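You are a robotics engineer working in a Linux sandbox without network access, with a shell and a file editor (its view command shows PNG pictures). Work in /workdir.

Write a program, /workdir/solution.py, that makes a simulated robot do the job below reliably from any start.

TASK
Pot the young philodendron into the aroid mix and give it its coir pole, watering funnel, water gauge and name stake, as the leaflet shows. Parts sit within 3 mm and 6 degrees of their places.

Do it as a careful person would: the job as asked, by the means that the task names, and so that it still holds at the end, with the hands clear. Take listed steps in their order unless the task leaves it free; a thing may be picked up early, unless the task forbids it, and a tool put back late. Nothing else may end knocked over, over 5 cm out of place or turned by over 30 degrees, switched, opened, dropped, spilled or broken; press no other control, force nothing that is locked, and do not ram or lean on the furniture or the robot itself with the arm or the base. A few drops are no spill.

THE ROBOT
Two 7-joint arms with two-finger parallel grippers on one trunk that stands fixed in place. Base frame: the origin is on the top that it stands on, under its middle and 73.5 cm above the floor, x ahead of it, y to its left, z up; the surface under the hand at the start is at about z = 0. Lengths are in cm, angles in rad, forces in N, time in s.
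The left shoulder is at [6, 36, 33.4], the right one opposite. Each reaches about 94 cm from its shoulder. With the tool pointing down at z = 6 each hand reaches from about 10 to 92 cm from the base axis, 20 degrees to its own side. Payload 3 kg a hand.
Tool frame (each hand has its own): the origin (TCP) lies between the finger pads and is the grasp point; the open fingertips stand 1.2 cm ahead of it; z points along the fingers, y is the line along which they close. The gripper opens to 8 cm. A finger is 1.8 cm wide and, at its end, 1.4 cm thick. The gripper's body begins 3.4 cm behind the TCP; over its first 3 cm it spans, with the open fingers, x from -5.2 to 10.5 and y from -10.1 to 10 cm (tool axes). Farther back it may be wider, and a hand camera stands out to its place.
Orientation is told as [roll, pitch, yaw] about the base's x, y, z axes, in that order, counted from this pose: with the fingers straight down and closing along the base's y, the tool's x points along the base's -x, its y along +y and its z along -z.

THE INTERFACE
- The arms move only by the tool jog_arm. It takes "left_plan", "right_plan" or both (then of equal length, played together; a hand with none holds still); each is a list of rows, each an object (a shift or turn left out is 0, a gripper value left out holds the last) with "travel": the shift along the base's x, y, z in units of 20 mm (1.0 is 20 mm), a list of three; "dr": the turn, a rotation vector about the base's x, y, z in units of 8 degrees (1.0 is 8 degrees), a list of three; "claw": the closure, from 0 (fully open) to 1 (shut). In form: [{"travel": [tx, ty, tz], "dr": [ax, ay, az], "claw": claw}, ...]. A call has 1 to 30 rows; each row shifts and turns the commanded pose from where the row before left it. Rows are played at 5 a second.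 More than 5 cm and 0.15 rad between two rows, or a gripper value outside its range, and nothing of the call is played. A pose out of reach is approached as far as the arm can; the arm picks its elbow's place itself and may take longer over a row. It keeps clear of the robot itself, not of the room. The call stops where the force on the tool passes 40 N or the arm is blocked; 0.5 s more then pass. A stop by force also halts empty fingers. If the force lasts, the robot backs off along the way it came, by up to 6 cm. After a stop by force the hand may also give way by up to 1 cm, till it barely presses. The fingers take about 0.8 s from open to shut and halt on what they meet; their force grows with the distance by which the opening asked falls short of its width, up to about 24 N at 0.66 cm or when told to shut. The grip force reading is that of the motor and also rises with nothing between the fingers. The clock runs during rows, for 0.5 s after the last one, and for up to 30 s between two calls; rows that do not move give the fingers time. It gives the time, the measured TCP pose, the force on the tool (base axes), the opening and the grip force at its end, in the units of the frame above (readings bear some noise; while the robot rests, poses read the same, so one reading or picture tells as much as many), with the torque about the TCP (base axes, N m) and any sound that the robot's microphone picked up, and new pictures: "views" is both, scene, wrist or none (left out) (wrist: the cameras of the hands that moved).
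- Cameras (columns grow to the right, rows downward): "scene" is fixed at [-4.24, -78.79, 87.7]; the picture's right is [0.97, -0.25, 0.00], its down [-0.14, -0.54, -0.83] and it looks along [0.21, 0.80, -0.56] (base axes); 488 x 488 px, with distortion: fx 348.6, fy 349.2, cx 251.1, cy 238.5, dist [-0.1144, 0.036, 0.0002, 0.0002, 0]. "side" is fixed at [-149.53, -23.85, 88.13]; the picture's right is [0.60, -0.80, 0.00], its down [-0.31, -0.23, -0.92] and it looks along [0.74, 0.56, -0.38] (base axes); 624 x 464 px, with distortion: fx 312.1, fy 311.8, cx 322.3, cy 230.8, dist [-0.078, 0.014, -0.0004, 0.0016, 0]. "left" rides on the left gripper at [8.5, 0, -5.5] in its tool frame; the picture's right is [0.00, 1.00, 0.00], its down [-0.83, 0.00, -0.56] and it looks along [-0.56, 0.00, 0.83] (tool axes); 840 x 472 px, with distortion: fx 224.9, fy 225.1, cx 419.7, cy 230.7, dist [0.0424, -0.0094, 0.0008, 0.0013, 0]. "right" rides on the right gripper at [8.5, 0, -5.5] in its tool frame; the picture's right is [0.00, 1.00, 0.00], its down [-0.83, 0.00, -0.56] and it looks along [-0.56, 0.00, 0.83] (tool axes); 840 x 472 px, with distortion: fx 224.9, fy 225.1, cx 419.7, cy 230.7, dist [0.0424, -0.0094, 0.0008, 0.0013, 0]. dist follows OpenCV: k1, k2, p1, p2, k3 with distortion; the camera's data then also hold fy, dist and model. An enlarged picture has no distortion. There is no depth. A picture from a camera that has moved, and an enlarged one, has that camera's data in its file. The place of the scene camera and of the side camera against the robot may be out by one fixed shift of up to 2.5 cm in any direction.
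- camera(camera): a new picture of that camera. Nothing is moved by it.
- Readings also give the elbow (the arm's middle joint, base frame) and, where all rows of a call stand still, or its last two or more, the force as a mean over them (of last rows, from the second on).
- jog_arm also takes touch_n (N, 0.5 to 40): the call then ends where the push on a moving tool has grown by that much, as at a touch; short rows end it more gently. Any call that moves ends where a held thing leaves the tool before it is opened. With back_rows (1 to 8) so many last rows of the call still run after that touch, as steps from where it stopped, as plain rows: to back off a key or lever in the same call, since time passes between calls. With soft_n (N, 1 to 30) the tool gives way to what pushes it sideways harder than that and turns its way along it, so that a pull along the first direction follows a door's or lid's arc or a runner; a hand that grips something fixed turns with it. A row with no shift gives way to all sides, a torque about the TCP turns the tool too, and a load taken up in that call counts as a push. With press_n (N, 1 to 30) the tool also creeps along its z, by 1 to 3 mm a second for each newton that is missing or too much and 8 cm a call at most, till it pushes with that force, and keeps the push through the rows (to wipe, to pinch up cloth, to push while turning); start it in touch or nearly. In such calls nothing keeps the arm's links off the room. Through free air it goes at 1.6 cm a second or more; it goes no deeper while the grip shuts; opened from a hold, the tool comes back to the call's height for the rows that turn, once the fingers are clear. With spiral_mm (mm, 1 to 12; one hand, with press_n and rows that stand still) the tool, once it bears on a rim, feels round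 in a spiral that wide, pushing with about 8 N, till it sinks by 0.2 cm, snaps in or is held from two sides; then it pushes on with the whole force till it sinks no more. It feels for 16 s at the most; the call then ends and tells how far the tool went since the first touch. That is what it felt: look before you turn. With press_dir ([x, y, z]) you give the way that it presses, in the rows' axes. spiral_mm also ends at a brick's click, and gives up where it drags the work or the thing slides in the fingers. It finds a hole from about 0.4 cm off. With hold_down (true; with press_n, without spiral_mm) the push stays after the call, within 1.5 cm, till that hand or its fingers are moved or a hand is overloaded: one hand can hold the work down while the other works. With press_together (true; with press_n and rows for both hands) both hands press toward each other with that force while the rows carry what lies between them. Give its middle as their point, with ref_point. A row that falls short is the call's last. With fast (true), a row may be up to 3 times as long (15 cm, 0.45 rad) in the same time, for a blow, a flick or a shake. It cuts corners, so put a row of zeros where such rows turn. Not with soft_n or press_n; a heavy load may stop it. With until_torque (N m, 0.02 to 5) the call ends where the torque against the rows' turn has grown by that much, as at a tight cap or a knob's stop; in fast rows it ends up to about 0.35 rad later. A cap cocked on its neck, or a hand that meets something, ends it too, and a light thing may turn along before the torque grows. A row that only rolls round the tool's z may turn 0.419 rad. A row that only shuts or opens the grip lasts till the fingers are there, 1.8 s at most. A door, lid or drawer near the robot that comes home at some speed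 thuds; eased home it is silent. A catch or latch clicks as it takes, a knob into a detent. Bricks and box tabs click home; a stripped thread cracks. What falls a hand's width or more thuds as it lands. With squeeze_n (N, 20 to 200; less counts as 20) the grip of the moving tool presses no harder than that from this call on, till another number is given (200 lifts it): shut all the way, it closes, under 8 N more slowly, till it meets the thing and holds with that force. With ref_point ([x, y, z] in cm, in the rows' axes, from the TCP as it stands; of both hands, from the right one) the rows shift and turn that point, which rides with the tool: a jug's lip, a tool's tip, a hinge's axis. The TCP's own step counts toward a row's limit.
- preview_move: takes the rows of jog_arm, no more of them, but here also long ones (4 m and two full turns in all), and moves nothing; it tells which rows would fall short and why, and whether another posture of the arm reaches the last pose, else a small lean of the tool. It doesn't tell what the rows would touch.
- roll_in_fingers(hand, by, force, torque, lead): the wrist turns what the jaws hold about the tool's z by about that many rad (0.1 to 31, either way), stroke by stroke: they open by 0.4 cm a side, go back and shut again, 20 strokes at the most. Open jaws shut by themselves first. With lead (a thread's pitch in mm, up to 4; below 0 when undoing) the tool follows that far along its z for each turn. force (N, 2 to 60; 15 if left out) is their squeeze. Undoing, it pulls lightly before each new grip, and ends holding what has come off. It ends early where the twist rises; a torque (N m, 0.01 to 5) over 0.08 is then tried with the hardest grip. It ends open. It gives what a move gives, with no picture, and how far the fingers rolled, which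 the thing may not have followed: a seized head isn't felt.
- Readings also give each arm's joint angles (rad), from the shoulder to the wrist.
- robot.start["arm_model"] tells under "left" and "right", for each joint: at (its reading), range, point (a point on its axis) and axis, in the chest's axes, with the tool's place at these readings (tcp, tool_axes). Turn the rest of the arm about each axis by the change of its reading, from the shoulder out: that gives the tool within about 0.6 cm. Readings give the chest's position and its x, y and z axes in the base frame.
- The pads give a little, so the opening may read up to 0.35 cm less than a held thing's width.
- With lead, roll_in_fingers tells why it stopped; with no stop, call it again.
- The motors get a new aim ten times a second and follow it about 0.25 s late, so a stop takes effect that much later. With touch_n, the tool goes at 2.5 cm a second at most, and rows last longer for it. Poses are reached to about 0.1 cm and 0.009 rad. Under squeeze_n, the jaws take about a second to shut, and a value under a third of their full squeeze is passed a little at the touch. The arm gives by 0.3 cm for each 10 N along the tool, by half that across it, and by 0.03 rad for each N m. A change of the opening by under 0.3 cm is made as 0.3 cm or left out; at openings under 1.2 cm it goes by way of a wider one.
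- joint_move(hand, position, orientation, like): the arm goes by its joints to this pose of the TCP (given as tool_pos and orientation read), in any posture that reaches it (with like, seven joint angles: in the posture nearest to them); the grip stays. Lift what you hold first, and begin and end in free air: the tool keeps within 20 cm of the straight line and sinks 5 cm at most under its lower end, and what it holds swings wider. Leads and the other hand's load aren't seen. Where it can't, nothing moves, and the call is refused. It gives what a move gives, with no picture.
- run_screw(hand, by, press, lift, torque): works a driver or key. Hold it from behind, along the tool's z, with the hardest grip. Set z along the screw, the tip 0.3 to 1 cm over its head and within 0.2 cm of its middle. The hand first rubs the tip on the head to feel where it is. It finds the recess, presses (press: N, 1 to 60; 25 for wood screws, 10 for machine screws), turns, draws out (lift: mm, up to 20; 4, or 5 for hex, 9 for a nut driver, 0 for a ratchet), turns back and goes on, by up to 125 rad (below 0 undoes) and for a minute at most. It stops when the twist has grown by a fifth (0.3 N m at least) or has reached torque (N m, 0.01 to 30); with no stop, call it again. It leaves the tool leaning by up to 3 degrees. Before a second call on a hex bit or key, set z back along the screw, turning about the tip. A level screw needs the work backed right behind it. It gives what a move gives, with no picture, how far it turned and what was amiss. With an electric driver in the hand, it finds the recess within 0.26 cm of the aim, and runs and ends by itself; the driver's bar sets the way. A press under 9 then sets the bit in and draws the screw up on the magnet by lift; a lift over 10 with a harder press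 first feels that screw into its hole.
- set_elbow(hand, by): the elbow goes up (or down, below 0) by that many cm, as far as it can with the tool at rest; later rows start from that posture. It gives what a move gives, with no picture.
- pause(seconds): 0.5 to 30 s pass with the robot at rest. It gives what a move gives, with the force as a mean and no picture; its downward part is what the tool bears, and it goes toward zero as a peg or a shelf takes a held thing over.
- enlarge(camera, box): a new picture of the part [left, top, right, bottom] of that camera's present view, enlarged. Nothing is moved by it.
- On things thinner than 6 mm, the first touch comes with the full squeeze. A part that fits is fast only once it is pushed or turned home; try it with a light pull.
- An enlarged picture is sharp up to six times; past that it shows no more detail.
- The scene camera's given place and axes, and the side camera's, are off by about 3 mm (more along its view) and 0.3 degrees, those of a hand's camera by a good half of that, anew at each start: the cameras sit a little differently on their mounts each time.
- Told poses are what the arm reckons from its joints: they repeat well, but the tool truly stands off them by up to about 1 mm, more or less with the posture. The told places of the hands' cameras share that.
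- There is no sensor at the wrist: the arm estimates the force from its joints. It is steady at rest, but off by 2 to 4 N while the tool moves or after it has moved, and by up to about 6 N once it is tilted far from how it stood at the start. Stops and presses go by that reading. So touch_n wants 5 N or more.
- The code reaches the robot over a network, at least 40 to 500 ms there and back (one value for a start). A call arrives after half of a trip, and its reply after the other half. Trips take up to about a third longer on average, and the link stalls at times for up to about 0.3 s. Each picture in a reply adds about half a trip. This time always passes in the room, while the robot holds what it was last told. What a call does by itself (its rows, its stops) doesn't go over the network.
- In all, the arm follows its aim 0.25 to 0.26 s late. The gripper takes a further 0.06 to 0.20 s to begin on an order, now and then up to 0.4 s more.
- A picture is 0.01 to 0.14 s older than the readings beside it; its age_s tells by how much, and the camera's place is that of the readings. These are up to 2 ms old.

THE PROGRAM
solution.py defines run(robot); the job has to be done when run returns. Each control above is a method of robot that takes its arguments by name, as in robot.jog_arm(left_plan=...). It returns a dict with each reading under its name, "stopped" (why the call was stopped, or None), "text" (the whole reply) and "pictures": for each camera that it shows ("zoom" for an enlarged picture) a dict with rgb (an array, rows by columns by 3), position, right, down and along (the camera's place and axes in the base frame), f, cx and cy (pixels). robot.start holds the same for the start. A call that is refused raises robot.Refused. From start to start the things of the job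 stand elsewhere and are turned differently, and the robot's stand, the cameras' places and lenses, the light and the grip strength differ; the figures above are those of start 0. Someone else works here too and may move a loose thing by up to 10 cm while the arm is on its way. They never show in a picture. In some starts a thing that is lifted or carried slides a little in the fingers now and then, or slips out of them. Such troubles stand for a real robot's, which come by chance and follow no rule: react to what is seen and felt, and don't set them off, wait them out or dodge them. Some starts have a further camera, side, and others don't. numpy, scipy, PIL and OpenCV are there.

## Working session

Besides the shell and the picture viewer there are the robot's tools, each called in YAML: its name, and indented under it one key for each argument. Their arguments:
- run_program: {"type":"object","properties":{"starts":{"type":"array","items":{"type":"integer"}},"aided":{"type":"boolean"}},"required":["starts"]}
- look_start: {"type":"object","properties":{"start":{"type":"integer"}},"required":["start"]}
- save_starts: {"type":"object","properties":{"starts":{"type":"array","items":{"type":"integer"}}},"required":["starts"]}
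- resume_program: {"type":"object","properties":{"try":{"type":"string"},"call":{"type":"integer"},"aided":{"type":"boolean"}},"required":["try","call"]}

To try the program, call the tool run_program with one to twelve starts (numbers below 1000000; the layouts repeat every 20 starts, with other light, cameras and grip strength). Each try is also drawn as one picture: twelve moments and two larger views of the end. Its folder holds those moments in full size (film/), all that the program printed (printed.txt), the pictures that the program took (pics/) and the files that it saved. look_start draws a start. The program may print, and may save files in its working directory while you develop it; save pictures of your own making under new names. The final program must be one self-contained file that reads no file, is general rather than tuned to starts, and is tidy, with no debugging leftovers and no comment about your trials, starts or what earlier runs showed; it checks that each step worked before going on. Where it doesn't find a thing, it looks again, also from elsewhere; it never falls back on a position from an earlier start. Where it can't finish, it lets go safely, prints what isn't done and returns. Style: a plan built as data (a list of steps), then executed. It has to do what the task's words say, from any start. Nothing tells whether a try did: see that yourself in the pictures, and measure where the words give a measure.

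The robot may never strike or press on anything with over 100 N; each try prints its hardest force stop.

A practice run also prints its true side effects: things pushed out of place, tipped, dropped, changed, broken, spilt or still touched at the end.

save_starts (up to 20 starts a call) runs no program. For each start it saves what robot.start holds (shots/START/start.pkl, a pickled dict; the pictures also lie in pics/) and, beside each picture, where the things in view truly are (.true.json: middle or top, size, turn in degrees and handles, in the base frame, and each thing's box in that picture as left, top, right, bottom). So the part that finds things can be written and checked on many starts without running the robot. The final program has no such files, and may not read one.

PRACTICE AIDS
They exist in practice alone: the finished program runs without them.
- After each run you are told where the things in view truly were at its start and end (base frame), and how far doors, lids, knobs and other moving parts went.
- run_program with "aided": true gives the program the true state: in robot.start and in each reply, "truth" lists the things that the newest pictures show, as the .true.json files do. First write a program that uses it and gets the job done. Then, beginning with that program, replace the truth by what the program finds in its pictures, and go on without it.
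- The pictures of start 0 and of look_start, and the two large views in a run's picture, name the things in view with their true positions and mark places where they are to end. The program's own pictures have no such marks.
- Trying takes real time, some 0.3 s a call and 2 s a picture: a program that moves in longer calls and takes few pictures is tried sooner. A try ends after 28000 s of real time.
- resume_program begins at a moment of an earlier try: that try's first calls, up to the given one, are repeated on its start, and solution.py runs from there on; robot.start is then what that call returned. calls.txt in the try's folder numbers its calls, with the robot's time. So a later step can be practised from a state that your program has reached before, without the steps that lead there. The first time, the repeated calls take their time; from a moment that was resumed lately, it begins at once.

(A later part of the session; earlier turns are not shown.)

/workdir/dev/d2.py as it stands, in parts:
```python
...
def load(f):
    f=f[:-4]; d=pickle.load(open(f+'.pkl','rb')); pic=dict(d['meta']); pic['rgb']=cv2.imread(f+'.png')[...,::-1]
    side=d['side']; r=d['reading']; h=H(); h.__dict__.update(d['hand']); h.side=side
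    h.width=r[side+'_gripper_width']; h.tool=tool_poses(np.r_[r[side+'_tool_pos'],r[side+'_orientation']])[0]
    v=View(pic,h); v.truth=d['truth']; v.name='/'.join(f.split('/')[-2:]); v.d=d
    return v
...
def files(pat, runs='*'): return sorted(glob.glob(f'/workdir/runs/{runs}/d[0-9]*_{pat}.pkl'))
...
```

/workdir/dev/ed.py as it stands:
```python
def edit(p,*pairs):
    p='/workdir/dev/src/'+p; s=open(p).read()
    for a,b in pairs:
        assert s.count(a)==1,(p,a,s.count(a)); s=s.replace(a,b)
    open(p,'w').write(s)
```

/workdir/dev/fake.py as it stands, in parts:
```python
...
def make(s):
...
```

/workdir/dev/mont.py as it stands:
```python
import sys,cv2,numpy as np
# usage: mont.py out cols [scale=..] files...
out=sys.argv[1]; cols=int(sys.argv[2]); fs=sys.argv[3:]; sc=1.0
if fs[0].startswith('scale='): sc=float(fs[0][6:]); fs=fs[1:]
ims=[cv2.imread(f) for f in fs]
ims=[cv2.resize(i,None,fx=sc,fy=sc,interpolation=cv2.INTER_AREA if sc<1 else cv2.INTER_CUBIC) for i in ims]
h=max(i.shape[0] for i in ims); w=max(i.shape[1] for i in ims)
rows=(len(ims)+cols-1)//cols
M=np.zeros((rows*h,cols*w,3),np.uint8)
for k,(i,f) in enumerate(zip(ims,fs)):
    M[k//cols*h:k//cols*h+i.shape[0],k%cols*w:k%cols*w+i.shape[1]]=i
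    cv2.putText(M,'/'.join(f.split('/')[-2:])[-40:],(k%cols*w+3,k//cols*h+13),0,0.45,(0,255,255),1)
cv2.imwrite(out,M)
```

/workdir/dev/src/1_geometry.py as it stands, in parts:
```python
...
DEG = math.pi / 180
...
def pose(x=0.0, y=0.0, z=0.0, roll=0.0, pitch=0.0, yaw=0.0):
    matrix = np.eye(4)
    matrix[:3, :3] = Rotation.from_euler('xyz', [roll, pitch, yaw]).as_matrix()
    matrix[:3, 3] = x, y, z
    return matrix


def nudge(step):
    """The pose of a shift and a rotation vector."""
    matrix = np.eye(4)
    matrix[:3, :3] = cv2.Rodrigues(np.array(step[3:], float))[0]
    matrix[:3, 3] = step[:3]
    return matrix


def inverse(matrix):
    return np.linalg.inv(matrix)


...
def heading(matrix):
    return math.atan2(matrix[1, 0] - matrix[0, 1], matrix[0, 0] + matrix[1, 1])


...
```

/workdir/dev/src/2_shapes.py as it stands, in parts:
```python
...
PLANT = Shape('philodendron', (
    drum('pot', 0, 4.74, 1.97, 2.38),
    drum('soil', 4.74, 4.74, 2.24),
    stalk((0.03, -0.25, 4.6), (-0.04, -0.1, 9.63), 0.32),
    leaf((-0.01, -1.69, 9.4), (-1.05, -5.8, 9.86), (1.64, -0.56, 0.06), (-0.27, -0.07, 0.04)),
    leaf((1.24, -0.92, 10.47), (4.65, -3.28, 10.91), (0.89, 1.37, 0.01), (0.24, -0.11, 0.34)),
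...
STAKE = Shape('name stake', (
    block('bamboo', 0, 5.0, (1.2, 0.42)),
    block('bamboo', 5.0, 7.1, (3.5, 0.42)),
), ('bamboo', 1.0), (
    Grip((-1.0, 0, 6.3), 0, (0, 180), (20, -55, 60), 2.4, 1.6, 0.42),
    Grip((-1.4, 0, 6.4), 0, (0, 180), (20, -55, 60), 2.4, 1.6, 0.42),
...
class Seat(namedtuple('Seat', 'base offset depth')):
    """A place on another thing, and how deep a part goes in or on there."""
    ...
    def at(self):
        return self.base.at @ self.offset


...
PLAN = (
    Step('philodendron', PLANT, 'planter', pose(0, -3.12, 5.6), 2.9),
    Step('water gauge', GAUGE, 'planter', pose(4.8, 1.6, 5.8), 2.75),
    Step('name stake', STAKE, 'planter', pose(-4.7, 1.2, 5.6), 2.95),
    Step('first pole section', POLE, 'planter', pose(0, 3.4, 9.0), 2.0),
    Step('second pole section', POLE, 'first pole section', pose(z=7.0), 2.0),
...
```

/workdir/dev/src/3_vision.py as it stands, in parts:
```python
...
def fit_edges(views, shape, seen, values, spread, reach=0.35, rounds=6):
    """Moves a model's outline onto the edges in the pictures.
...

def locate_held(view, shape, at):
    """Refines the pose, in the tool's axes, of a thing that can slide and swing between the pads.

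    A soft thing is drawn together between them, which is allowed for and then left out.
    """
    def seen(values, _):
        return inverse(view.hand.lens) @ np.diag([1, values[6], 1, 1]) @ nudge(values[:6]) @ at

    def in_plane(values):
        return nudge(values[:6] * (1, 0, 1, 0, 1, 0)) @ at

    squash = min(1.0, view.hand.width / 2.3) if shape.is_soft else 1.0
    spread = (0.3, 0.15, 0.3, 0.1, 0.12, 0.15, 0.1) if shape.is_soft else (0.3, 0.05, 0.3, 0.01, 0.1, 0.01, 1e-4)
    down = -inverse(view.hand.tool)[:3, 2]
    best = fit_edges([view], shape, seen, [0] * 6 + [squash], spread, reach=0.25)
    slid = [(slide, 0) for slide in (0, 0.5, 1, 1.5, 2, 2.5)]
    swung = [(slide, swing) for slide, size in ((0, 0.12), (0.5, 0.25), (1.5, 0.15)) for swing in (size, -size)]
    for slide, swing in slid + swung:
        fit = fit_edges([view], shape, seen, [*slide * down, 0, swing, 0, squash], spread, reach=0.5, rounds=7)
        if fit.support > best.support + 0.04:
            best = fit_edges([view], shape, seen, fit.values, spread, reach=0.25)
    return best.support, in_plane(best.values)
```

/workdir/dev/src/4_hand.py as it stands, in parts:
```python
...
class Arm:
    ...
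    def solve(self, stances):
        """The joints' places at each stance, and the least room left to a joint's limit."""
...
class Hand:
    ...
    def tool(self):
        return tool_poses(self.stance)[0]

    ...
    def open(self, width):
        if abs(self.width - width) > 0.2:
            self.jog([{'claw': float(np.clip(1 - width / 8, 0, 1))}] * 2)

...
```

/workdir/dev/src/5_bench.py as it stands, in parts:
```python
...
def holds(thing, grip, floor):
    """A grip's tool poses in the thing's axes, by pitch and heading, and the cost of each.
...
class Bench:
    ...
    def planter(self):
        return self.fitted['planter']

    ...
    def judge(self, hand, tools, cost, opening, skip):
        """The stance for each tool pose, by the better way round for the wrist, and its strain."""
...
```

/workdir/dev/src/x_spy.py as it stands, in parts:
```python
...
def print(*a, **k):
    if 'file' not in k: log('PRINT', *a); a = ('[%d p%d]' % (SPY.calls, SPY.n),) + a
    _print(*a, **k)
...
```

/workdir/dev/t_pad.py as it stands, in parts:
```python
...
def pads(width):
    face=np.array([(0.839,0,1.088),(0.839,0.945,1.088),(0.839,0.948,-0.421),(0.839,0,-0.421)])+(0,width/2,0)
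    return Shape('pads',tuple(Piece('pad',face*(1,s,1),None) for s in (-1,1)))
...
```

```bash
cd /workdir && grep -E "HELD|held fit|LOWER|PRINT|SIGHT stake|GRASP.*stake" runs/021_start9/log.txt | awk -F'[][ ]' '$2>=80 && $2<=123' | cut -c1-150; echo; grep -E "HELD|held fit|PRINT|GRASP.*stake \(" runs/021_start0/log.txt | awk -F'[][ ]' '$2>=80' | cut -c1-150 | head -75
```

```text
[82 p17] LOWER gauge gap -0.08 [0.   0.01]
[92 p19] GRASP 0.7s left stake (0, array([37.91, 34.49,  7.59]), array([ 0., 35., 90.]), array([31.18,  9.19, 12.82]), array([-0., 35., 90.]))
[92 p19] GRASP 0.4s right stake None
[97 p20] SIGHT stake True [38.23 33.45  1.29] err [ 0.13 -0.05 -0.06] tilt 0.0/2 yaw -89.8/-90.0 misfit 0.72
[100 p21] SIGHT stake True [38.24 33.44  1.3 ] err [ 0.14 -0.06 -0.05] tilt 0.0/2 yaw -89.6/-90.0 misfit 0.74
[103 p22] SIGHT stake True [38.21 33.41  1.31] err [ 0.11 -0.09 -0.04] tilt 0.0/2 yaw -90.2/-90.0 misfit 0.70
[108 p23]     held fit 0.71 foot [-0.87  0.   -0.32] swing 7.0 before err [ 0.02 -0.12 -0.01] tilt 0.2/0 yaw -90.2/-90.0
[108 p23] HELD slid 0.26 err [ 0.02  0.35 -0.27] tilt 7.2/0 yaw -90.3/-90.0
[116 p25]     held fit 0.75 foot [0.22 0.   0.48] swing 5.2 before err [ 0.08  0.34 -0.29] tilt 0.2/7 yaw -89.7/-89.0
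[116 p25] HELD slid 0.54 err [ 0.08  0.18 -0.51] tilt 5.0/7 yaw -89.7/-89.0
[122 p25] LOWER stake gap 2.49 [ 0.1  -0.03]

[93 p19] GRASP 0.5s left stake (0, array([42.98, 34.52,  7.59]), array([-0., 45., 90.]), array([36.18,  9.13, 12.86]), array([-0., 45., 90.]))
[109 p23]     held fit 0.66 foot [0.96 0.   0.52] swing 8.8 before err [ 0.04 -0.05 -0.05] tilt 0.1/1 yaw -90.1/-90.0
[109 p23] HELD slid -0.27 err [ 0.05 -0.55  0.22] tilt 8.9/1 yaw -90.0/-90.0
[116 p25]     held fit 0.87 foot [-0.39  0.   -0.15] swing 3.1 before err [ 0.04 -0.66  0.16] tilt 0.4/8 yaw -89.6/-89.0
[116 p25] HELD slid -0.07 err [ 0.04 -0.45  0.04] tilt 2.7/8 yaw -89.6/-89.0
[157 p27]     held fit 0.75 foot [-0.1   0.   -0.02] swing 0.6 before err [ 0.03 -0.46  0.07] tilt 0.0/5 yaw -90.0/-90.0
[157 p27] HELD slid -0.05 err [ 0.03 -0.41  0.03] tilt 0.6/5 yaw -90.0/-90.0
[198 p29]     held fit 0.80 foot [-0.02  0.   -0.09] swing 0.8 before err [ 0.02 -0.41  0.04] tilt 0.2/5 yaw -89.6/-89.0
[198 p29] HELD slid -0.11 err [ 0.02 -0.39  0.1 ] tilt 0.7/5 yaw -89.6/-89.0
[239 p31]     held fit 0.76 foot [0.02 0.   0.04] swing 0.4 before err [ 0.01 -0.34  0.07] tilt 0.2/4 yaw -90.0/-90.0
[239 p31] HELD slid -0.10 err [ 0.01 -0.36  0.06] tilt 0.5/4 yaw -90.0/-90.0
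[272 p31] PRINT name stake: it does not go home
[280 p33]     held fit 0.62 foot [-0.22  0.   -0.07] swing 1.6 before err [ 0.07 -0.3   0.04] tilt 0.2/5 yaw -90.1/-90.0
[280 p33] HELD slid 0.00 err [ 0.07 -0.03 -0.06] tilt 4.8/5 yaw -90.1/-90.0
[339 p41] GRASP 0.5s left stake (0, array([42.98, 34.49,  7.59]), array([ 0., 45., 90.]), array([36.08,  9.3 , 12.84]), array([-0., 45., 90.]))
[355 p45]     held fit 0.67 foot [-1.33  0.    1.26] swing 3.4 before err [-0.08  0.05  1.98] tilt 0.2/4 yaw -89.8/-90.0
[355 p45] HELD slid 1.84 err [-0.08 -0.11  0.14] tilt 3.5/4 yaw -89.8/-90.0
[355 p45] PRINT name stake: it has slid to the fingertips
[366 p46] GRASP 0.5s left stake (0, array([42.94, 34.51,  7.59]), array([ 0., 45., 90.]), array([36.08,  9.3 , 12.84]), array([-0., 45., 90.]))
[382 p50]     held fit 0.54 foot [ 0.28  0.   -0.17] swing 0.8 before err [ 0.04 -0.05  0.01] tilt 0.3/0 yaw -89.5/-90.0
[382 p50] HELD slid 0.00 err [ 0.04 -0.05  0.01] tilt 0.3/0 yaw -89.5/-90.0
[389 p52]     held fit 0.70 foot [0.37 0.   0.17] swing 2.5 before err [ 0.04 -0.01  0.04] tilt 0.1/0 yaw -89.8/-90.0
[389 p52] HELD slid -0.14 err [ 0.04 -0.24  0.18] tilt 2.6/0 yaw -89.8/-90.0
[430 p54]     held fit 0.74 foot [0.37 0.   0.2 ] swing 3.3 before err [-0.01 -0.29  0.19] tilt 0.2/2 yaw -90.3/-90.0
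[430 p54] HELD slid -0.23 err [-0.01 -0.49  0.29] tilt 3.5/2 yaw -90.3/-90.0
[471 p56]     held fit 0.64 foot [ 0.36  0.   -0.01] swing 1.6 before err [ 0.06 -0.49  0.26] tilt 0.3/6 yaw -90.1/-90.0
[471 p56] HELD slid -0.44 err [ 0.06 -0.67  0.5 ] tilt 1.5/6 yaw -90.1/-90.0
[520 p58]     held fit 0.69 foot [ 0.22  0.   -0.01] swing 1.0 before err [ 0.07 -0.68  0.4 ] tilt 0.2/8 yaw -90.1/-90.0
[520 p58] HELD slid -0.56 err [ 0.07 -0.79  0.54] tilt 0.8/8 yaw -90.1/-90.0
[527 p58] PRINT name stake: it does not go home
[535 p60]     held fit 0.58 foot [-1.02  0.   -0.09] swing 5.4 before err [ 0.05 -0.78  0.53] tilt 0.3/8 yaw -90.1/-90.0
[535 p60] HELD slid 0.01 err [ 0.06 -0.24 -0.03] tilt 5.2/8 yaw -90.1/-90.0
[574 p62]     held fit 0.60 foot [-0.3   0.   -0.17] swing 2.7 before err [ 0.05 -0.17  0.  ] tilt 0.2/3 yaw -89.9/-90.0
[574 p62] HELD slid 0.00 err [ 0.05  0.04 -0.01] tilt 3.2/3 yaw -89.9/-90.0
[633 p69] GRASP 0.5s left stake (0, array([42.89, 34.5 ,  7.59]), array([-0., 45., 92.]), array([36.07,  9.27, 12.84]), array([ 0., 45., 90.]))
[649 p73]     held fit 0.55 foot [ 0.35  0.   -0.15] swing 0.5 before err [ 0.09 -0.1  -0.01] tilt 0.5/0 yaw -89.2/-89.0
[649 p73] HELD slid -0.36 err [ 0.09 -0.21  0.35] tilt 1.0/0 yaw -89.2/-89.0
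[656 p75]     held fit 0.69 foot [-0.01  0.   -0.02] swing 0.2 before err [ 0.07 -0.27  0.38] tilt 0.3/1 yaw -89.9/-90.0
[656 p75] HELD slid -0.36 err [ 0.07 -0.27  0.38] tilt 0.4/1 yaw -89.9/-90.0
[701 p77]     held fit 0.71 foot [0.28 0.   0.39] swing 4.5 before err [ 0.06 -0.25  0.31] tilt 0.1/1 yaw -90.3/-90.0
[701 p77] HELD slid -0.27 err [ 0.06 -0.44  0.22] tilt 4.5/1 yaw -90.3/-90.0
[742 p79]     held fit 0.83 foot [0.22 0.   0.08] swing 1.7 before err [-0.01 -0.47  0.22] tilt 0.2/5 yaw -90.1/-90.0
[742 p79] HELD slid -0.34 err [-0.01 -0.58  0.3 ] tilt 1.8/5 yaw -90.1/-90.0
[783 p81]     held fit 0.69 foot [-0.37  0.   -0.01] swing 1.7 before err [ 0.04 -0.61  0.29] tilt 0.3/7 yaw -90.1/-90.0
[783 p81] HELD slid -0.09 err [ 0.04 -0.41  0.07] tilt 1.9/7 yaw -90.1/-90.0
[817 p81] PRINT name stake: it does not go home
[825 p83]     held fit 0.64 foot [-0.99  0.   -0.68] swing 9.7 before err [ 0.01 -0.32  0.04] tilt 0.2/6 yaw -88.0/-88.0
[825 p83] HELD slid 0.07 err [-0.01  0.27 -0.13] tilt 9.9/6 yaw -88.0/-88.0
[866 p85]     held fit 0.69 foot [0.95 0.   0.53] swing 8.4 before err [ 0.03  0.16 -0.23] tilt 0.3/4 yaw -90.2/-90.0
[866 p85] HELD slid -0.22 err [ 0.03 -0.34  0.12] tilt 8.4/4 yaw -90.2/-90.0
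[906 p87]     held fit 0.68 foot [-0.    0.   -0.03] swing 0.3 before err [ 0.05 -0.39  0.1 ] tilt 0.4/4 yaw -89.9/-90.0
[906 p87] HELD slid -0.22 err [ 0.05 -0.38  0.12] tilt 0.3/4 yaw -89.9/-90.0
[946 p89]     held fit 0.59 foot [-0.38  0.   -0.07] swing 2.2 before err [ 0.06 -0.35  0.16] tilt 0.5/3 yaw -89.9/-90.0
[946 p89] HELD slid 0.00 err [ 0.06 -0.15 -0.06] tilt 2.8/3 yaw -89.9/-90.0
[1025 p96] GRASP 0.5s left stake (0, array([42.96, 34.49,  7.59]), array([-0., 45., 90.]), array([36.1 ,  9.26, 12.82]), array([ 0., 45., 90.]))
[1041 p100]     held fit 0.64 foot [-0.34  0.    0.43] swing 1.5 before err [-0.01  0.04  0.02] tilt 0.5/0 yaw -89.6/-89.0
[1041 p100] HELD slid 0.55 err [-0.01 -0.12 -0.53] tilt 1.6/0 yaw -89.6/-89.0
[1048 p102]     held fit 0.74 foot [ 0.95  0.   -0.17] swing 5.1 before err [ 0.06 -0.15 -0.54] tilt 0.2/1 yaw -89.8/-90.0
[1048 p102] HELD slid -0.25 err [ 0.06 -0.36  0.25] tilt 4.9/1 yaw -89.8/-90.0
[1089 p104]     held fit 0.67 foot [ 0.    0.   -0.01] swing 0.1 before err [ 0.06 -0.35  0.23] tilt 0.1/4 yaw -90.0/-90.0
[1089 p104] HELD slid -0.23 err [ 0.06 -0.35  0.24] tilt 0.1/4 yaw -90.0/-90.0
[1130 p106]     held fit 0.73 foot [-0.03  0.   -0.1 ] swing 1.0 before err [ 0.02 -0.41  0.26] tilt 0.3/4 yaw -90.1/-90.0
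[1130 p106] HELD slid -0.28 err [ 0.02 -0.38  0.31] tilt 1.2/4 yaw -90.1/-90.0
[1171 p108]     held fit 0.79 foot [-0.02  0.   -0.07] swing 0.7 before err [-0.03 -0.34  0.24] tilt 0.0/3 yaw -90.6/-90.0
[1171 p108] HELD slid -0.33 err [-0.03 -0.32  0.28] tilt 0.6/3 yaw -90.6/-90.0
[1223 p114]     held fit 0.60 foot [0.04 0.   0.08] swing 0.0 before err [ 0.07  0.07 -0.02] tilt 0.0/0
[1223 p114] HELD slid 0.00 err [ 0.07  0.07 -0.02] tilt 0.0/0
[1230 p116]     held fit 0.64 foot [0.04 0.   0.08] swing 0.0 before err [-0.03  0.06 -0.04] tilt 0.0/0
[1230 p116] HELD slid 0.00 err [-0.03  0.06 -0.04] tilt 0.0/0
[1260 p122]     held fit 0.55 foot [-0.17  0.    1.8 ] swing 0.9 before err [0.08 0.09 1.65] tilt 0.0/1
[1260 p122] HELD slid 1.80 err [ 0.02  0.05 -0.15] tilt 0.9/1
[1260 p122] PRINT second pole section: it has slid to the fingertips
[1287 p127]     held fit 0.62 foot [0.08 0.   0.04] swing 0.6 before err [ 0.05  0.03 -0.02] tilt 0.1/0
[1287 p127] HELD slid 0.00 err [ 0.05  0.03 -0.02] tilt 0.1/0
[1294 p129]     held fit 0.60 foot [0.06 0.   0.04] swing 0.6 before err [-0.05  0.06 -0.09] tilt 0.4/0
```

```bash
cd /workdir && for r in 020_start10 019_start6 015_start6 019_start5 021_start3; do echo == $r; grep -E "GRASP.*philo|held fit|HELD|PRINT" runs/$r/log.txt | head -4 | cut -c1-150;  grep -E "^\[(2[0-9]|3[0-9]|4[0-9]) .*jog" runs/$r/log.txt | sed 's/.* w \([0-9.]*\) .*/\1/' | tr '\n' ' '; echo; done
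```

```text
== 020_start10
[16 p3] GRASP 0.4s left philodendron (1, array([28.2 , 22.87, 14.59]), array([  0.,  30., -10.]), array([25.19,  3.2 , 20.19]), array([ 0., 30., 12.])
[35 p7] PRINT philodendron: the planter is not where it was
[41 p8]     held fit 0.51 foot [0.04 0.   0.01] swing 0.0 before err [-0.09 -0.48 -0.06] tilt 0.1/4 yaw -111.9/-109.0
[41 p8] HELD err [-0.09 -0.48 -0.06] tilt 0.1/4 yaw -111.9/-109.0
4.41 4.41 4.41 1.7 1.89 1.91 1.87 1.85 1.83 1.83 1.74 1.7 1.68 1.64 1.6 3.99 3.99 
== 019_start6
[14 p3] GRASP 0.2s left philodendron (1, array([31.71, 24.71, 14.59]), array([ 0., 20., -7.]), array([30.32,  3.2 , 20.19]), array([ 0., 20., 12.]))
[14 p3] GRASP 0.6s right philodendron (1, array([31.71, 24.71, 14.59]), array([ 0., 15., -7.]), array([30.32,  3.2 , 20.19]), array([ 0., 15., 12.]))
[19 p4] PRINT plant in its pocket: it is no longer where it was
[25 p5] GRASP 0.3s left philodendron (0, array([37.07, 19.45, 14.59]), array([  -0.,   -5., -169.]), array([30.32,  3.2 , 20.19]), array([  -0.,   -5.
4.39 4.39 4.39 8.0 8.0 8.0 8.0 4.39 4.39 4.39 4.39 1.68 1.2 1.2 1.2 1.2 1.2 1.2 
== 015_start6

== 019_start5
[14 p3] GRASP 0.3s left philodendron (0, array([30.28, 25.96, 14.59]), array([ 0., 20., 25.]), array([25.39,  3.18, 20.19]), array([  -0.,   20., -168
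[14 p3] GRASP 0.5s right philodendron (1, array([30.28, 25.96, 14.59]), array([ -0.,  15., 205.]), array([25.39,  3.18, 20.19]), array([ 0., 15., 12.]
[35 p8]     held fit 0.49 foot [-0.16  0.   -0.05] swing 0.3 before err [-0.05  0.25 -0.06] tilt 0.2/3 yaw -89.9/-90.0
[35 p8] HELD err [-0.17  0.21 -0.06] tilt 0.5/3 yaw -90.0/-90.0
4.4 4.4 1.87 1.15 1.12 1.1 1.1 1.1 1.1 1.1 1.1 1.1 4.1 4.0 4.0 4.0 4.0 8.0 
== 021_start3
[29 p5] GRASP 0.3s left philodendron (0, array([35.78, 20.48, 14.59]), array([  -0.,   -5., -166.]), array([25.28,  3.2 , 20.2 ]), array([   0.,   -5.
[46 p9]     held fit 0.43 foot [-0.07  0.   -0.03] swing 1.1 before err [ 0.03 -0.11 -0.13] tilt 0.4/1 yaw -92.9/-90.0
[46 p9] HELD slid 0.00 err [ 0.03 -0.11 -0.13] tilt 0.4/1 yaw -92.9/-90.0
[53 p11]     held fit 0.43 foot [-0.09  0.   -0.01] swing 0.5 before err [ 0.06 -0.01 -0.13] tilt 0.2/1 yaw -90.0/-89.0
8.0 8.0 8.0 8.0 8.0 8.0 8.0 8.0 8.0 4.39 4.39 4.39 4.39 1.77 1.24 1.2 1.19 1.19 grep: runs/015_start6/log.txt: No such file or directory
grep: runs/015_start6/log.txt: No such file or directory
```

```bash
cd /workdir && cat > dev/t_tmp.py <<'E'
exec(open('/workdir/dev/fake.py').read())
np.set_printoptions(precision=2)
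for s in (6,10,11):
    job=make(s); b=job.bench; th=[t for t in b.loose if t.shape is PLANT][0]
    seat=Seat(b.planter,PLAN[0].offset,2.95); print(s,b.planter.at[:2,3],th.at[:2,3],heading(th.at)/DEG)
    for h in job.scout.hands:
      for hd in (102,282):
        g=PLANT.grips[1]._replace(headings=(hd,),pitches=(10,-20,30)); poses,cost=holds(th,g,.9)
        a,sa=b.judge(h,th.at@poses,cost,4.4,th); c,sc=b.judge(h,seat.at@poses,cost,4,th)
        print(h.side,hd,'self',np.isfinite(cost).ravel()*1,'\n   pick',sa.ravel(),a[0,0,5]/DEG,'\n   place',sc.ravel(),c[0,0,5]/DEG, h.arm.solve(c[:,0])[1])
E
python dev/t_tmp.py
```

```text
6 [35.   3.5] [33.22 24.49] -109.0
left 102 self [1 1 1 1 1 1 1 1 1 1 1] 
   pick [ inf  inf  inf  inf  inf  inf 3.73 1.82 0.58 0.03 0.  ] -7.000000000000022 
   place [0. 0. 0. 0. 0. 0. 0. 0. 0. 0. 0.] 12.000000000000016 [0.29 0.3  0.31 0.34 0.36 0.39 0.42 0.46 0.49 0.53 0.57]
left 282 self [1 1 1 1 1 1 1 1 1 1 1] 
   pick [0.58 1.81 3.72  inf  inf  inf  inf  inf  inf  inf  inf] -186.99999999999997 
   place [0. 0. 0. 0. 0. 0. 0. 0. 0. 0. 0.] -167.99999999999997 [0.49 0.46 0.42 0.39 0.36 0.34 0.31 0.3  0.29 0.28 0.28]
right 102 self [1 1 1 1 1 1 1 1 1 1 1] 
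   pick [0. 0. 0. 0. 0. 0. 0. 0. 0. 0. 0.] -6.999999999999997 
   place [0.13 0.   0.   0.   0.   0.   0.   0.   0.   0.   0.  ] 12.000000000000004 [0.21 0.26 0.33 0.41 0.49 0.57 0.63 0.68 0.73 0.78 0.83]
right 282 self [1 1 1 1 1 1 1 1 1 1 1] 
   pick [0. 0. 0. 0. 0. 0. 0. 0. 0. 0. 0.] 173.00000000000003 
   place [0.   0.   0.   0.   0.   0.   0.   0.   0.12 0.39 0.38] 192.00000000000003 [0.73 0.68 0.63 0.57 0.49 0.41 0.33 0.26 0.21 0.19 0.19]
10 [30.   3.5] [29.87 22.61] -112.0
left 102 self [1 1 1 1 1 1 1 1 1 1 1] 
   pick [ inf  inf  inf  inf  inf  inf  inf 4.09 2.09 0.75 0.09] -10.000000000000014 
   place [0.08 0.05 0.01 0.   0.   0.   0.   0.   0.   0.   0.  ] 12.000000000000004 [0.22 0.23 0.24 0.26 0.28 0.3  0.33 0.36 0.39 0.42 0.45]
left 282 self [1 1 1 1 1 1 1 1 1 1 1] 
   pick [2.09 4.09  inf  inf  inf  inf  inf  inf  inf  inf  inf] -190.0 
   place [0.   0.   0.   0.   0.   0.   0.01 0.04 0.08 0.09 0.07] -167.99999999999997 [0.39 0.36 0.33 0.3  0.28 0.26 0.24 0.23 0.22 0.22 0.22]
right 102 self [1 1 1 1 1 1 1 1 1 1 1] 
   pick [1.54 0.12 0.   0.   0.   0.   0.   0.   0.   0.   0.  ] -10.000000000000027 
   place [0.06 0.   0.   0.   0.   0.   0.   0.   0.   0.   0.  ] 12.000000000000004 [0.22 0.27 0.33 0.4  0.46 0.5  0.54 0.59 0.63 0.68 0.72]
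right 282 self [1 1 1 1 1 1 1 1 1 1 1] 
   pick [0. 0. 0. 0. 0. 0. 0. 0. 0. 0. 0.] 170.0 
   place [0.   0.   0.   0.   0.   0.   0.   0.   0.05 0.28 0.35] 192.0 [0.63 0.59 0.54 0.5  0.46 0.4  0.33 0.27 0.23 0.2  0.19]
11 [29.9  3.5] [29.63 23.05] -175.0
left 102 self [1 1 1 1 1 1 1 1 1 1 1] 
   pick [ inf  inf  inf  inf  inf  inf  inf  inf 3.85 2.17 0.94] -73.00000000000001 
   place [0.1  0.05 0.01 0.   0.   0.   0.   0.   0.   0.   0.  ] 11.999999999999991 [0.22 0.23 0.24 0.26 0.28 0.3  0.33 0.36 0.39 0.42 0.45]
left 282 self [1 1 1 1 1 1 1 1 1 1 1] 
   pick [inf inf inf inf inf inf inf inf inf inf inf] 106.99999999999999 
   place [0.   0.   0.   0.   0.   0.   0.01 0.05 0.1  0.12 0.1 ] -167.99999999999997 [0.39 0.36 0.33 0.3  0.28 0.26 0.24 0.23 0.22 0.22 0.22]
right 102 self [1 1 1 1 1 1 1 1 1 1 1] 
   pick [0.81 1.   1.36 1.98 3.01 4.67  inf  inf  inf  inf  inf] 286.99999999999994 
   place [0.26 0.   0.   0.   0.   0.   0.   0.   0.   0.   0.  ] 12.000000000000004 [0.2  0.26 0.33 0.41 0.46 0.5  0.54 0.58 0.63 0.67 0.72]
right 282 self [1 1 1 1 1 1 1 1 1 1 1] 
   pick [0.52 0.   0.   0.   0.   0.   0.   0.   0.   0.65 2.62] 106.99999999999999 
   place [0.   0.   0.   0.   0.   0.   0.   0.   0.24 1.08 2.46] 192.0 [0.63 0.58 0.54 0.5  0.46 0.41 0.33 0.26 0.2  0.15 0.09]
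```

```bash
cd /workdir && python - <<'E'
exec(open('dev/ed.py').read())
s=open('dev/src/3_vision.py').read()
i=s.index('def locate_held')
s=s[:i]+'''def locate_held(view, shape, at):
    """Refines the pose, in the tool's axes, of a thing that can slide and swing between the pads.

    A soft thing is drawn together between them, which is allowed for and then left out. A thin one
    shows only its edge, which tells nothing of a swing.
    """
    def seen(values, _):
        return inverse(view.hand.lens) @ np.diag([1, values[6], 1, 1]) @ shifted(values[:6])

    def shifted(values):
        return plumb @ nudge(values) @ inverse(plumb) @ at

    down = -view.hand.tool[2, :3]
    plumb = pose(pitch=math.atan2(down[0], down[2]))
    squash, spread = 1.0, (0.3, 0.05, 0.3, 0.01, 0.1, 0.01, 1e-4)
    guesses = [(slide, 0) for slide in (0, 0.5, 1, 1.5, 2, 2.5)]
    if shape.is_soft:
        squash, spread = min(1.0, view.hand.width / 2.3), (0.3, 0.15, 0.3, 0.1, 0.12, 0.15, 0.1)
    if view.hand.width < 0.55:
        spread = THIN
    else:
        guesses += [(slide, swing) for slide, size in ((0, 0.12), (0.5, 0.25), (1.5, 0.15)) for swing in (size, -size)]
    best = fit_edges([view], shape, seen, [0] * 6 + [squash], spread, reach=0.25)
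    for slide, swing in guesses:
        fit = fit_edges([view], shape, seen, [0, 0, slide, 0, swing, 0, squash], spread, reach=0.5, rounds=7)
        if fit.support > best.support + 0.04:
            best = fit_edges([view], shape, seen, fit.values, spread, reach=0.25)
    return best.support, shifted(best.values[:6] * (1, 0, 1, 0, 1, 0))
THIN=(0.1, 0.05, 0.3, 0.01, 1e-4, 0.01, 1e-4)
'''
open('dev/src/3_vision.py','w').write(s)
E
cat > dev/t_stk2.py <<'E'
exec(open('/workdir/dev/d2.py').read())
rng=np.random.default_rng(0); D=[]
for f in files('held_stake','0[12]*'):
    try: v=load(f)
    except Exception: continue
    if not v.hand.load: continue
    T=[t for t in v.truth if 'stake' in t['name']]
    if not T or T[0]['tilt']>1 or v.hand.width<0.38: continue
    t=T[0]; at=pose(*t['centre'],yaw=t['yaw']*DEG)@pose(0,0,-3.55); D.append((v,at))
print(len(D))
for sx in map(float,sys.argv[1:]):
  THIN=(sx,0.05,0.3,0.01,1e-4,0.01,1e-4)
  for slide in (0,0.8):
    E=[]
    for v,at in D:
        g=pose(0,rng.normal(0,0.07),slide)@at
        su,a=locate_held(v,STAKE,inverse(v.hand.tool)@g); e=(v.hand.tool@a-at)[:3,3]; E.append((su,*e[1:]))
    E=np.array(E); print(sx,slide,'mean',E.mean(0),'sd',E.std(0),'\n   y',np.sort(E[:,1]),'\n   z',np.sort(E[:,2]))
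E
python dev/t_stk2.py 0.01 0.1
```

```text
36
0.01 0 mean [ 0.6  -0.01 -0.37] sd [0.1  0.05 0.58] 
   y [-0.16 -0.09 -0.09 -0.07 -0.06 -0.05 -0.05 -0.05 -0.05 -0.05 -0.04 -0.04 -0.03 -0.02 -0.02 -0.01 -0.01 -0.01 -0.01  0.    0.    0.01  0.01  0.01  0.01  0.02  0.02  0.03  0.03  0.04  0.04  0.06  0.06
  0.07  0.09  0.09] 
   z [-2.31 -2.29 -1.8  -1.06 -0.61 -0.45 -0.45 -0.42 -0.4  -0.38 -0.37 -0.34 -0.34 -0.3  -0.21 -0.19 -0.19 -0.18 -0.17 -0.17 -0.17 -0.16 -0.15 -0.15 -0.13 -0.12 -0.11 -0.11 -0.1  -0.04 -0.03 -0.03  0.
  0.07  0.1   0.31]
0.01 0.8 mean [0.63 0.02 0.08] sd [0.11 0.07 0.55] 
   y [-0.15 -0.09 -0.09 -0.08 -0.08 -0.08 -0.05 -0.05 -0.03 -0.03 -0.02 -0.02 -0.01 -0.    0.    0.02  0.02  0.03  0.03  0.03  0.04  0.05  0.05  0.05  0.05  0.05  0.09  0.09  0.09  0.1   0.1   0.11  0.11
  0.12  0.13  0.14] 
   z [-1.6  -1.24 -1.01 -0.38 -0.29 -0.29 -0.21 -0.21 -0.2  -0.19 -0.15 -0.09 -0.08 -0.08 -0.07 -0.04 -0.04 -0.02  0.    0.22  0.27  0.29  0.3   0.32  0.34  0.36  0.57  0.61  0.62  0.64  0.68  0.71  0.72
  0.75  0.79  0.8 ]
0.1 0 mean [ 0.72 -0.05 -0.01] sd [0.08 0.1  0.14] 
   y [-0.19 -0.19 -0.17 -0.16 -0.16 -0.15 -0.15 -0.14 -0.14 -0.14 -0.12 -0.11 -0.11 -0.11 -0.11 -0.09 -0.09 -0.08 -0.08 -0.08 -0.07 -0.06 -0.06 -0.04 -0.02  0.02  0.03  0.06  0.06  0.08  0.11  0.12  0.12
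  0.12  0.13  0.15] 
   z [-0.51 -0.31 -0.13 -0.12 -0.11 -0.11 -0.09 -0.09 -0.08 -0.08 -0.07 -0.06 -0.06 -0.05 -0.05 -0.02  0.    0.01  0.02  0.03  0.03  0.04  0.06  0.07  0.07  0.08  0.08  0.08  0.09  0.09  0.09  0.09  0.11
  0.11  0.12  0.32]
0.1 0.8 mean [ 0.74 -0.03  0.07] sd [0.09 0.12 0.21] 
   y [-0.23 -0.2  -0.17 -0.17 -0.17 -0.16 -0.16 -0.15 -0.15 -0.15 -0.15 -0.13 -0.13 -0.1  -0.09 -0.09 -0.09 -0.08 -0.07 -0.06 -0.02 -0.01  0.01  0.05  0.05  0.07  0.09  0.09  0.1   0.1   0.11  0.13  0.15
  0.18  0.18  0.19] 
   z [-0.47 -0.31 -0.24 -0.11 -0.09 -0.08 -0.08 -0.04 -0.03 -0.03 -0.01  0.    0.01  0.01  0.02  0.05  0.05  0.05  0.07  0.09  0.09  0.1   0.11  0.12  0.12  0.13  0.13  0.13  0.14  0.23  0.26  0.33  0.35
  0.35  0.52  0.73]
```

```bash
cd /workdir && grep -E "GRASP.*\(|PRINT|philodendron .*(err|no truth)|confirm philo" runs/021_start10/log.txt | awk -F'[][ ]' '$2>=40 && $2<=130 || /^ /' | cut -c1-170 | tail -n +4 | head -40; ls runs/021_start10/*.png | sed 's/.*\///' | head -26 | tr '\n' ' '; cd runs/021_start10;  python ../../dev/mont.py /workdir/view/a.png 2 d009*.png d010*.png d018*.png d019*.png d020*.png d025*.png
```

```text
[47 p10]     confirm philodendron 0.06 [25.37  4.8   6.48] tilt 0
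[47 p10]     confirm philodendron 0.06 [26.74  3.57  6.48] tilt 0
[47 p10]     confirm philodendron 0.05 [26.79  3.59  6.48] tilt 0
[47 p10]     confirm philodendron 0.05 [26.78  3.59  6.48] tilt 0
[47 p10]     confirm philodendron 0.05 [26.57  3.42  6.49] tilt 0
[47 p10] SIGHT philodendron False [26.69  3.49  6.48] err [ 5.36 -4.68  9.18] tilt 0.0/80 yaw -90.0/-139.0 misfit 0.00
[58 p12]     confirm philodendron 0.04 [26.73  3.56  6.51] tilt 0
[58 p12]     confirm philodendron 0.06 [26.01  4.89  6.51] tilt 0
[58 p12]     confirm philodendron 0.04 [26.83  3.58  6.51] tilt 0
[58 p12]     confirm philodendron 0.05 [26.84  3.61  6.51] tilt 0
[58 p12]     confirm philodendron 0.05 [26.81  3.46  6.51] tilt 0
[58 p12]     confirm philodendron 0.04 [26.84  3.63  6.51] tilt 0
[58 p12] SIGHT philodendron False [26.77  3.56  6.51] err [ 5.44 -4.62  9.21] tilt 0.0/80 yaw -89.9/-139.0 misfit 0.00
[65 p13]     confirm philodendron 0.05 [26.73  3.49  6.5 ] tilt 0
[65 p13]     confirm philodendron 0.06 [25.73  4.75  6.5 ] tilt 0
[65 p13]     confirm philodendron 0.06 [26.71  3.53  6.5 ] tilt 0
[65 p13]     confirm philodendron 0.06 [26.68  3.49  6.5 ] tilt 0
[65 p13]     confirm philodendron 0.05 [26.7   3.57  6.49] tilt 0
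[65 p13]     confirm philodendron 0.06 [26.75  3.5   6.5 ] tilt 0
[65 p13] SIGHT philodendron False [26.67  3.48  6.5 ] err [ 5.34 -4.69  9.2 ] tilt 0.0/80 yaw -90.0/-139.0 misfit 0.00
[72 p14]     confirm philodendron 0.05 [26.89  3.4   6.53] tilt 0
[72 p14]     confirm philodendron 0.06 [26.06  2.39  6.53] tilt 0
[72 p14]     confirm philodendron 0.06 [26.81  3.34  6.53] tilt 0
[72 p14]     confirm philodendron 0.05 [26.8   3.57  6.53] tilt 0
[72 p14]     confirm philodendron 0.06 [26.79  3.52  6.53] tilt 0
[72 p14]     confirm philodendron 0.05 [26.77  3.56  6.53] tilt 0
[72 p14] SIGHT philodendron False [26.79  3.56  6.53] err [ 5.46 -4.62  9.23] tilt 0.0/80 yaw -89.9/-139.0 misfit 0.00
[79 p15]     confirm philodendron 0.08 [26.87  3.84  6.49] tilt 0
[79 p15]     confirm philodendron 0.05 [25.56  4.78  6.5 ] tilt 0
[79 p15]     confirm philodendron 0.06 [26.85  3.59  6.5 ] tilt 0
[79 p15]     confirm philodendron 0.06 [26.72  3.57  6.5 ] tilt 0
[79 p15]     confirm philodendron 0.05 [26.7   3.58  6.49] tilt 0
[79 p15]     confirm philodendron 0.06 [26.71  3.56  6.5 ] tilt 0
[79 p15] SIGHT philodendron False [26.7   3.53  6.5 ] err [ 5.37 -4.64  9.2 ] tilt 0.0/80 yaw -89.9/-139.0 misfit 0.00
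[86 p16]     confirm philodendron 0.04 [26.73  3.53  6.55] tilt 0
[86 p16]     confirm philodendron 0.06 [27.95  4.68  6.54] tilt 0
[86 p16]     confirm philodendron 0.05 [26.75  3.55  6.55] tilt 0
[86 p16]     confirm philodendron 0.04 [26.75  3.6   6.55] tilt 0
[86 p16]     confirm philodendron 0.04 [26.72  3.57  6.55] tilt 0
[86 p16]     confirm philodendron 0.03 [26.72  3.58  6.55] tilt 0
d001_pads_left.png d002_survey_left.png d003_survey_left.png d004_sight_philodendron.png d005_sight_philodendron.png d006_sight_philodendron.png d007_held_philodendron.png d008_base_planter.png d009_held_philodendron.png d010_survey_left.png d011_pads_right.png d012_survey_right.png d013_survey_left.png d014_survey_right.png d015_survey_left.png d016_survey_right.png d017_survey_right.png d018_sight_philodendron.png d019_sight_philodendron.png d020_sight_philodendron.png d021_survey_left.png d022_survey_right.png d023_sight_philodendron.png d024_sight_philodendron.png d025_sight_philodendron.png d026_survey_left.png 
```

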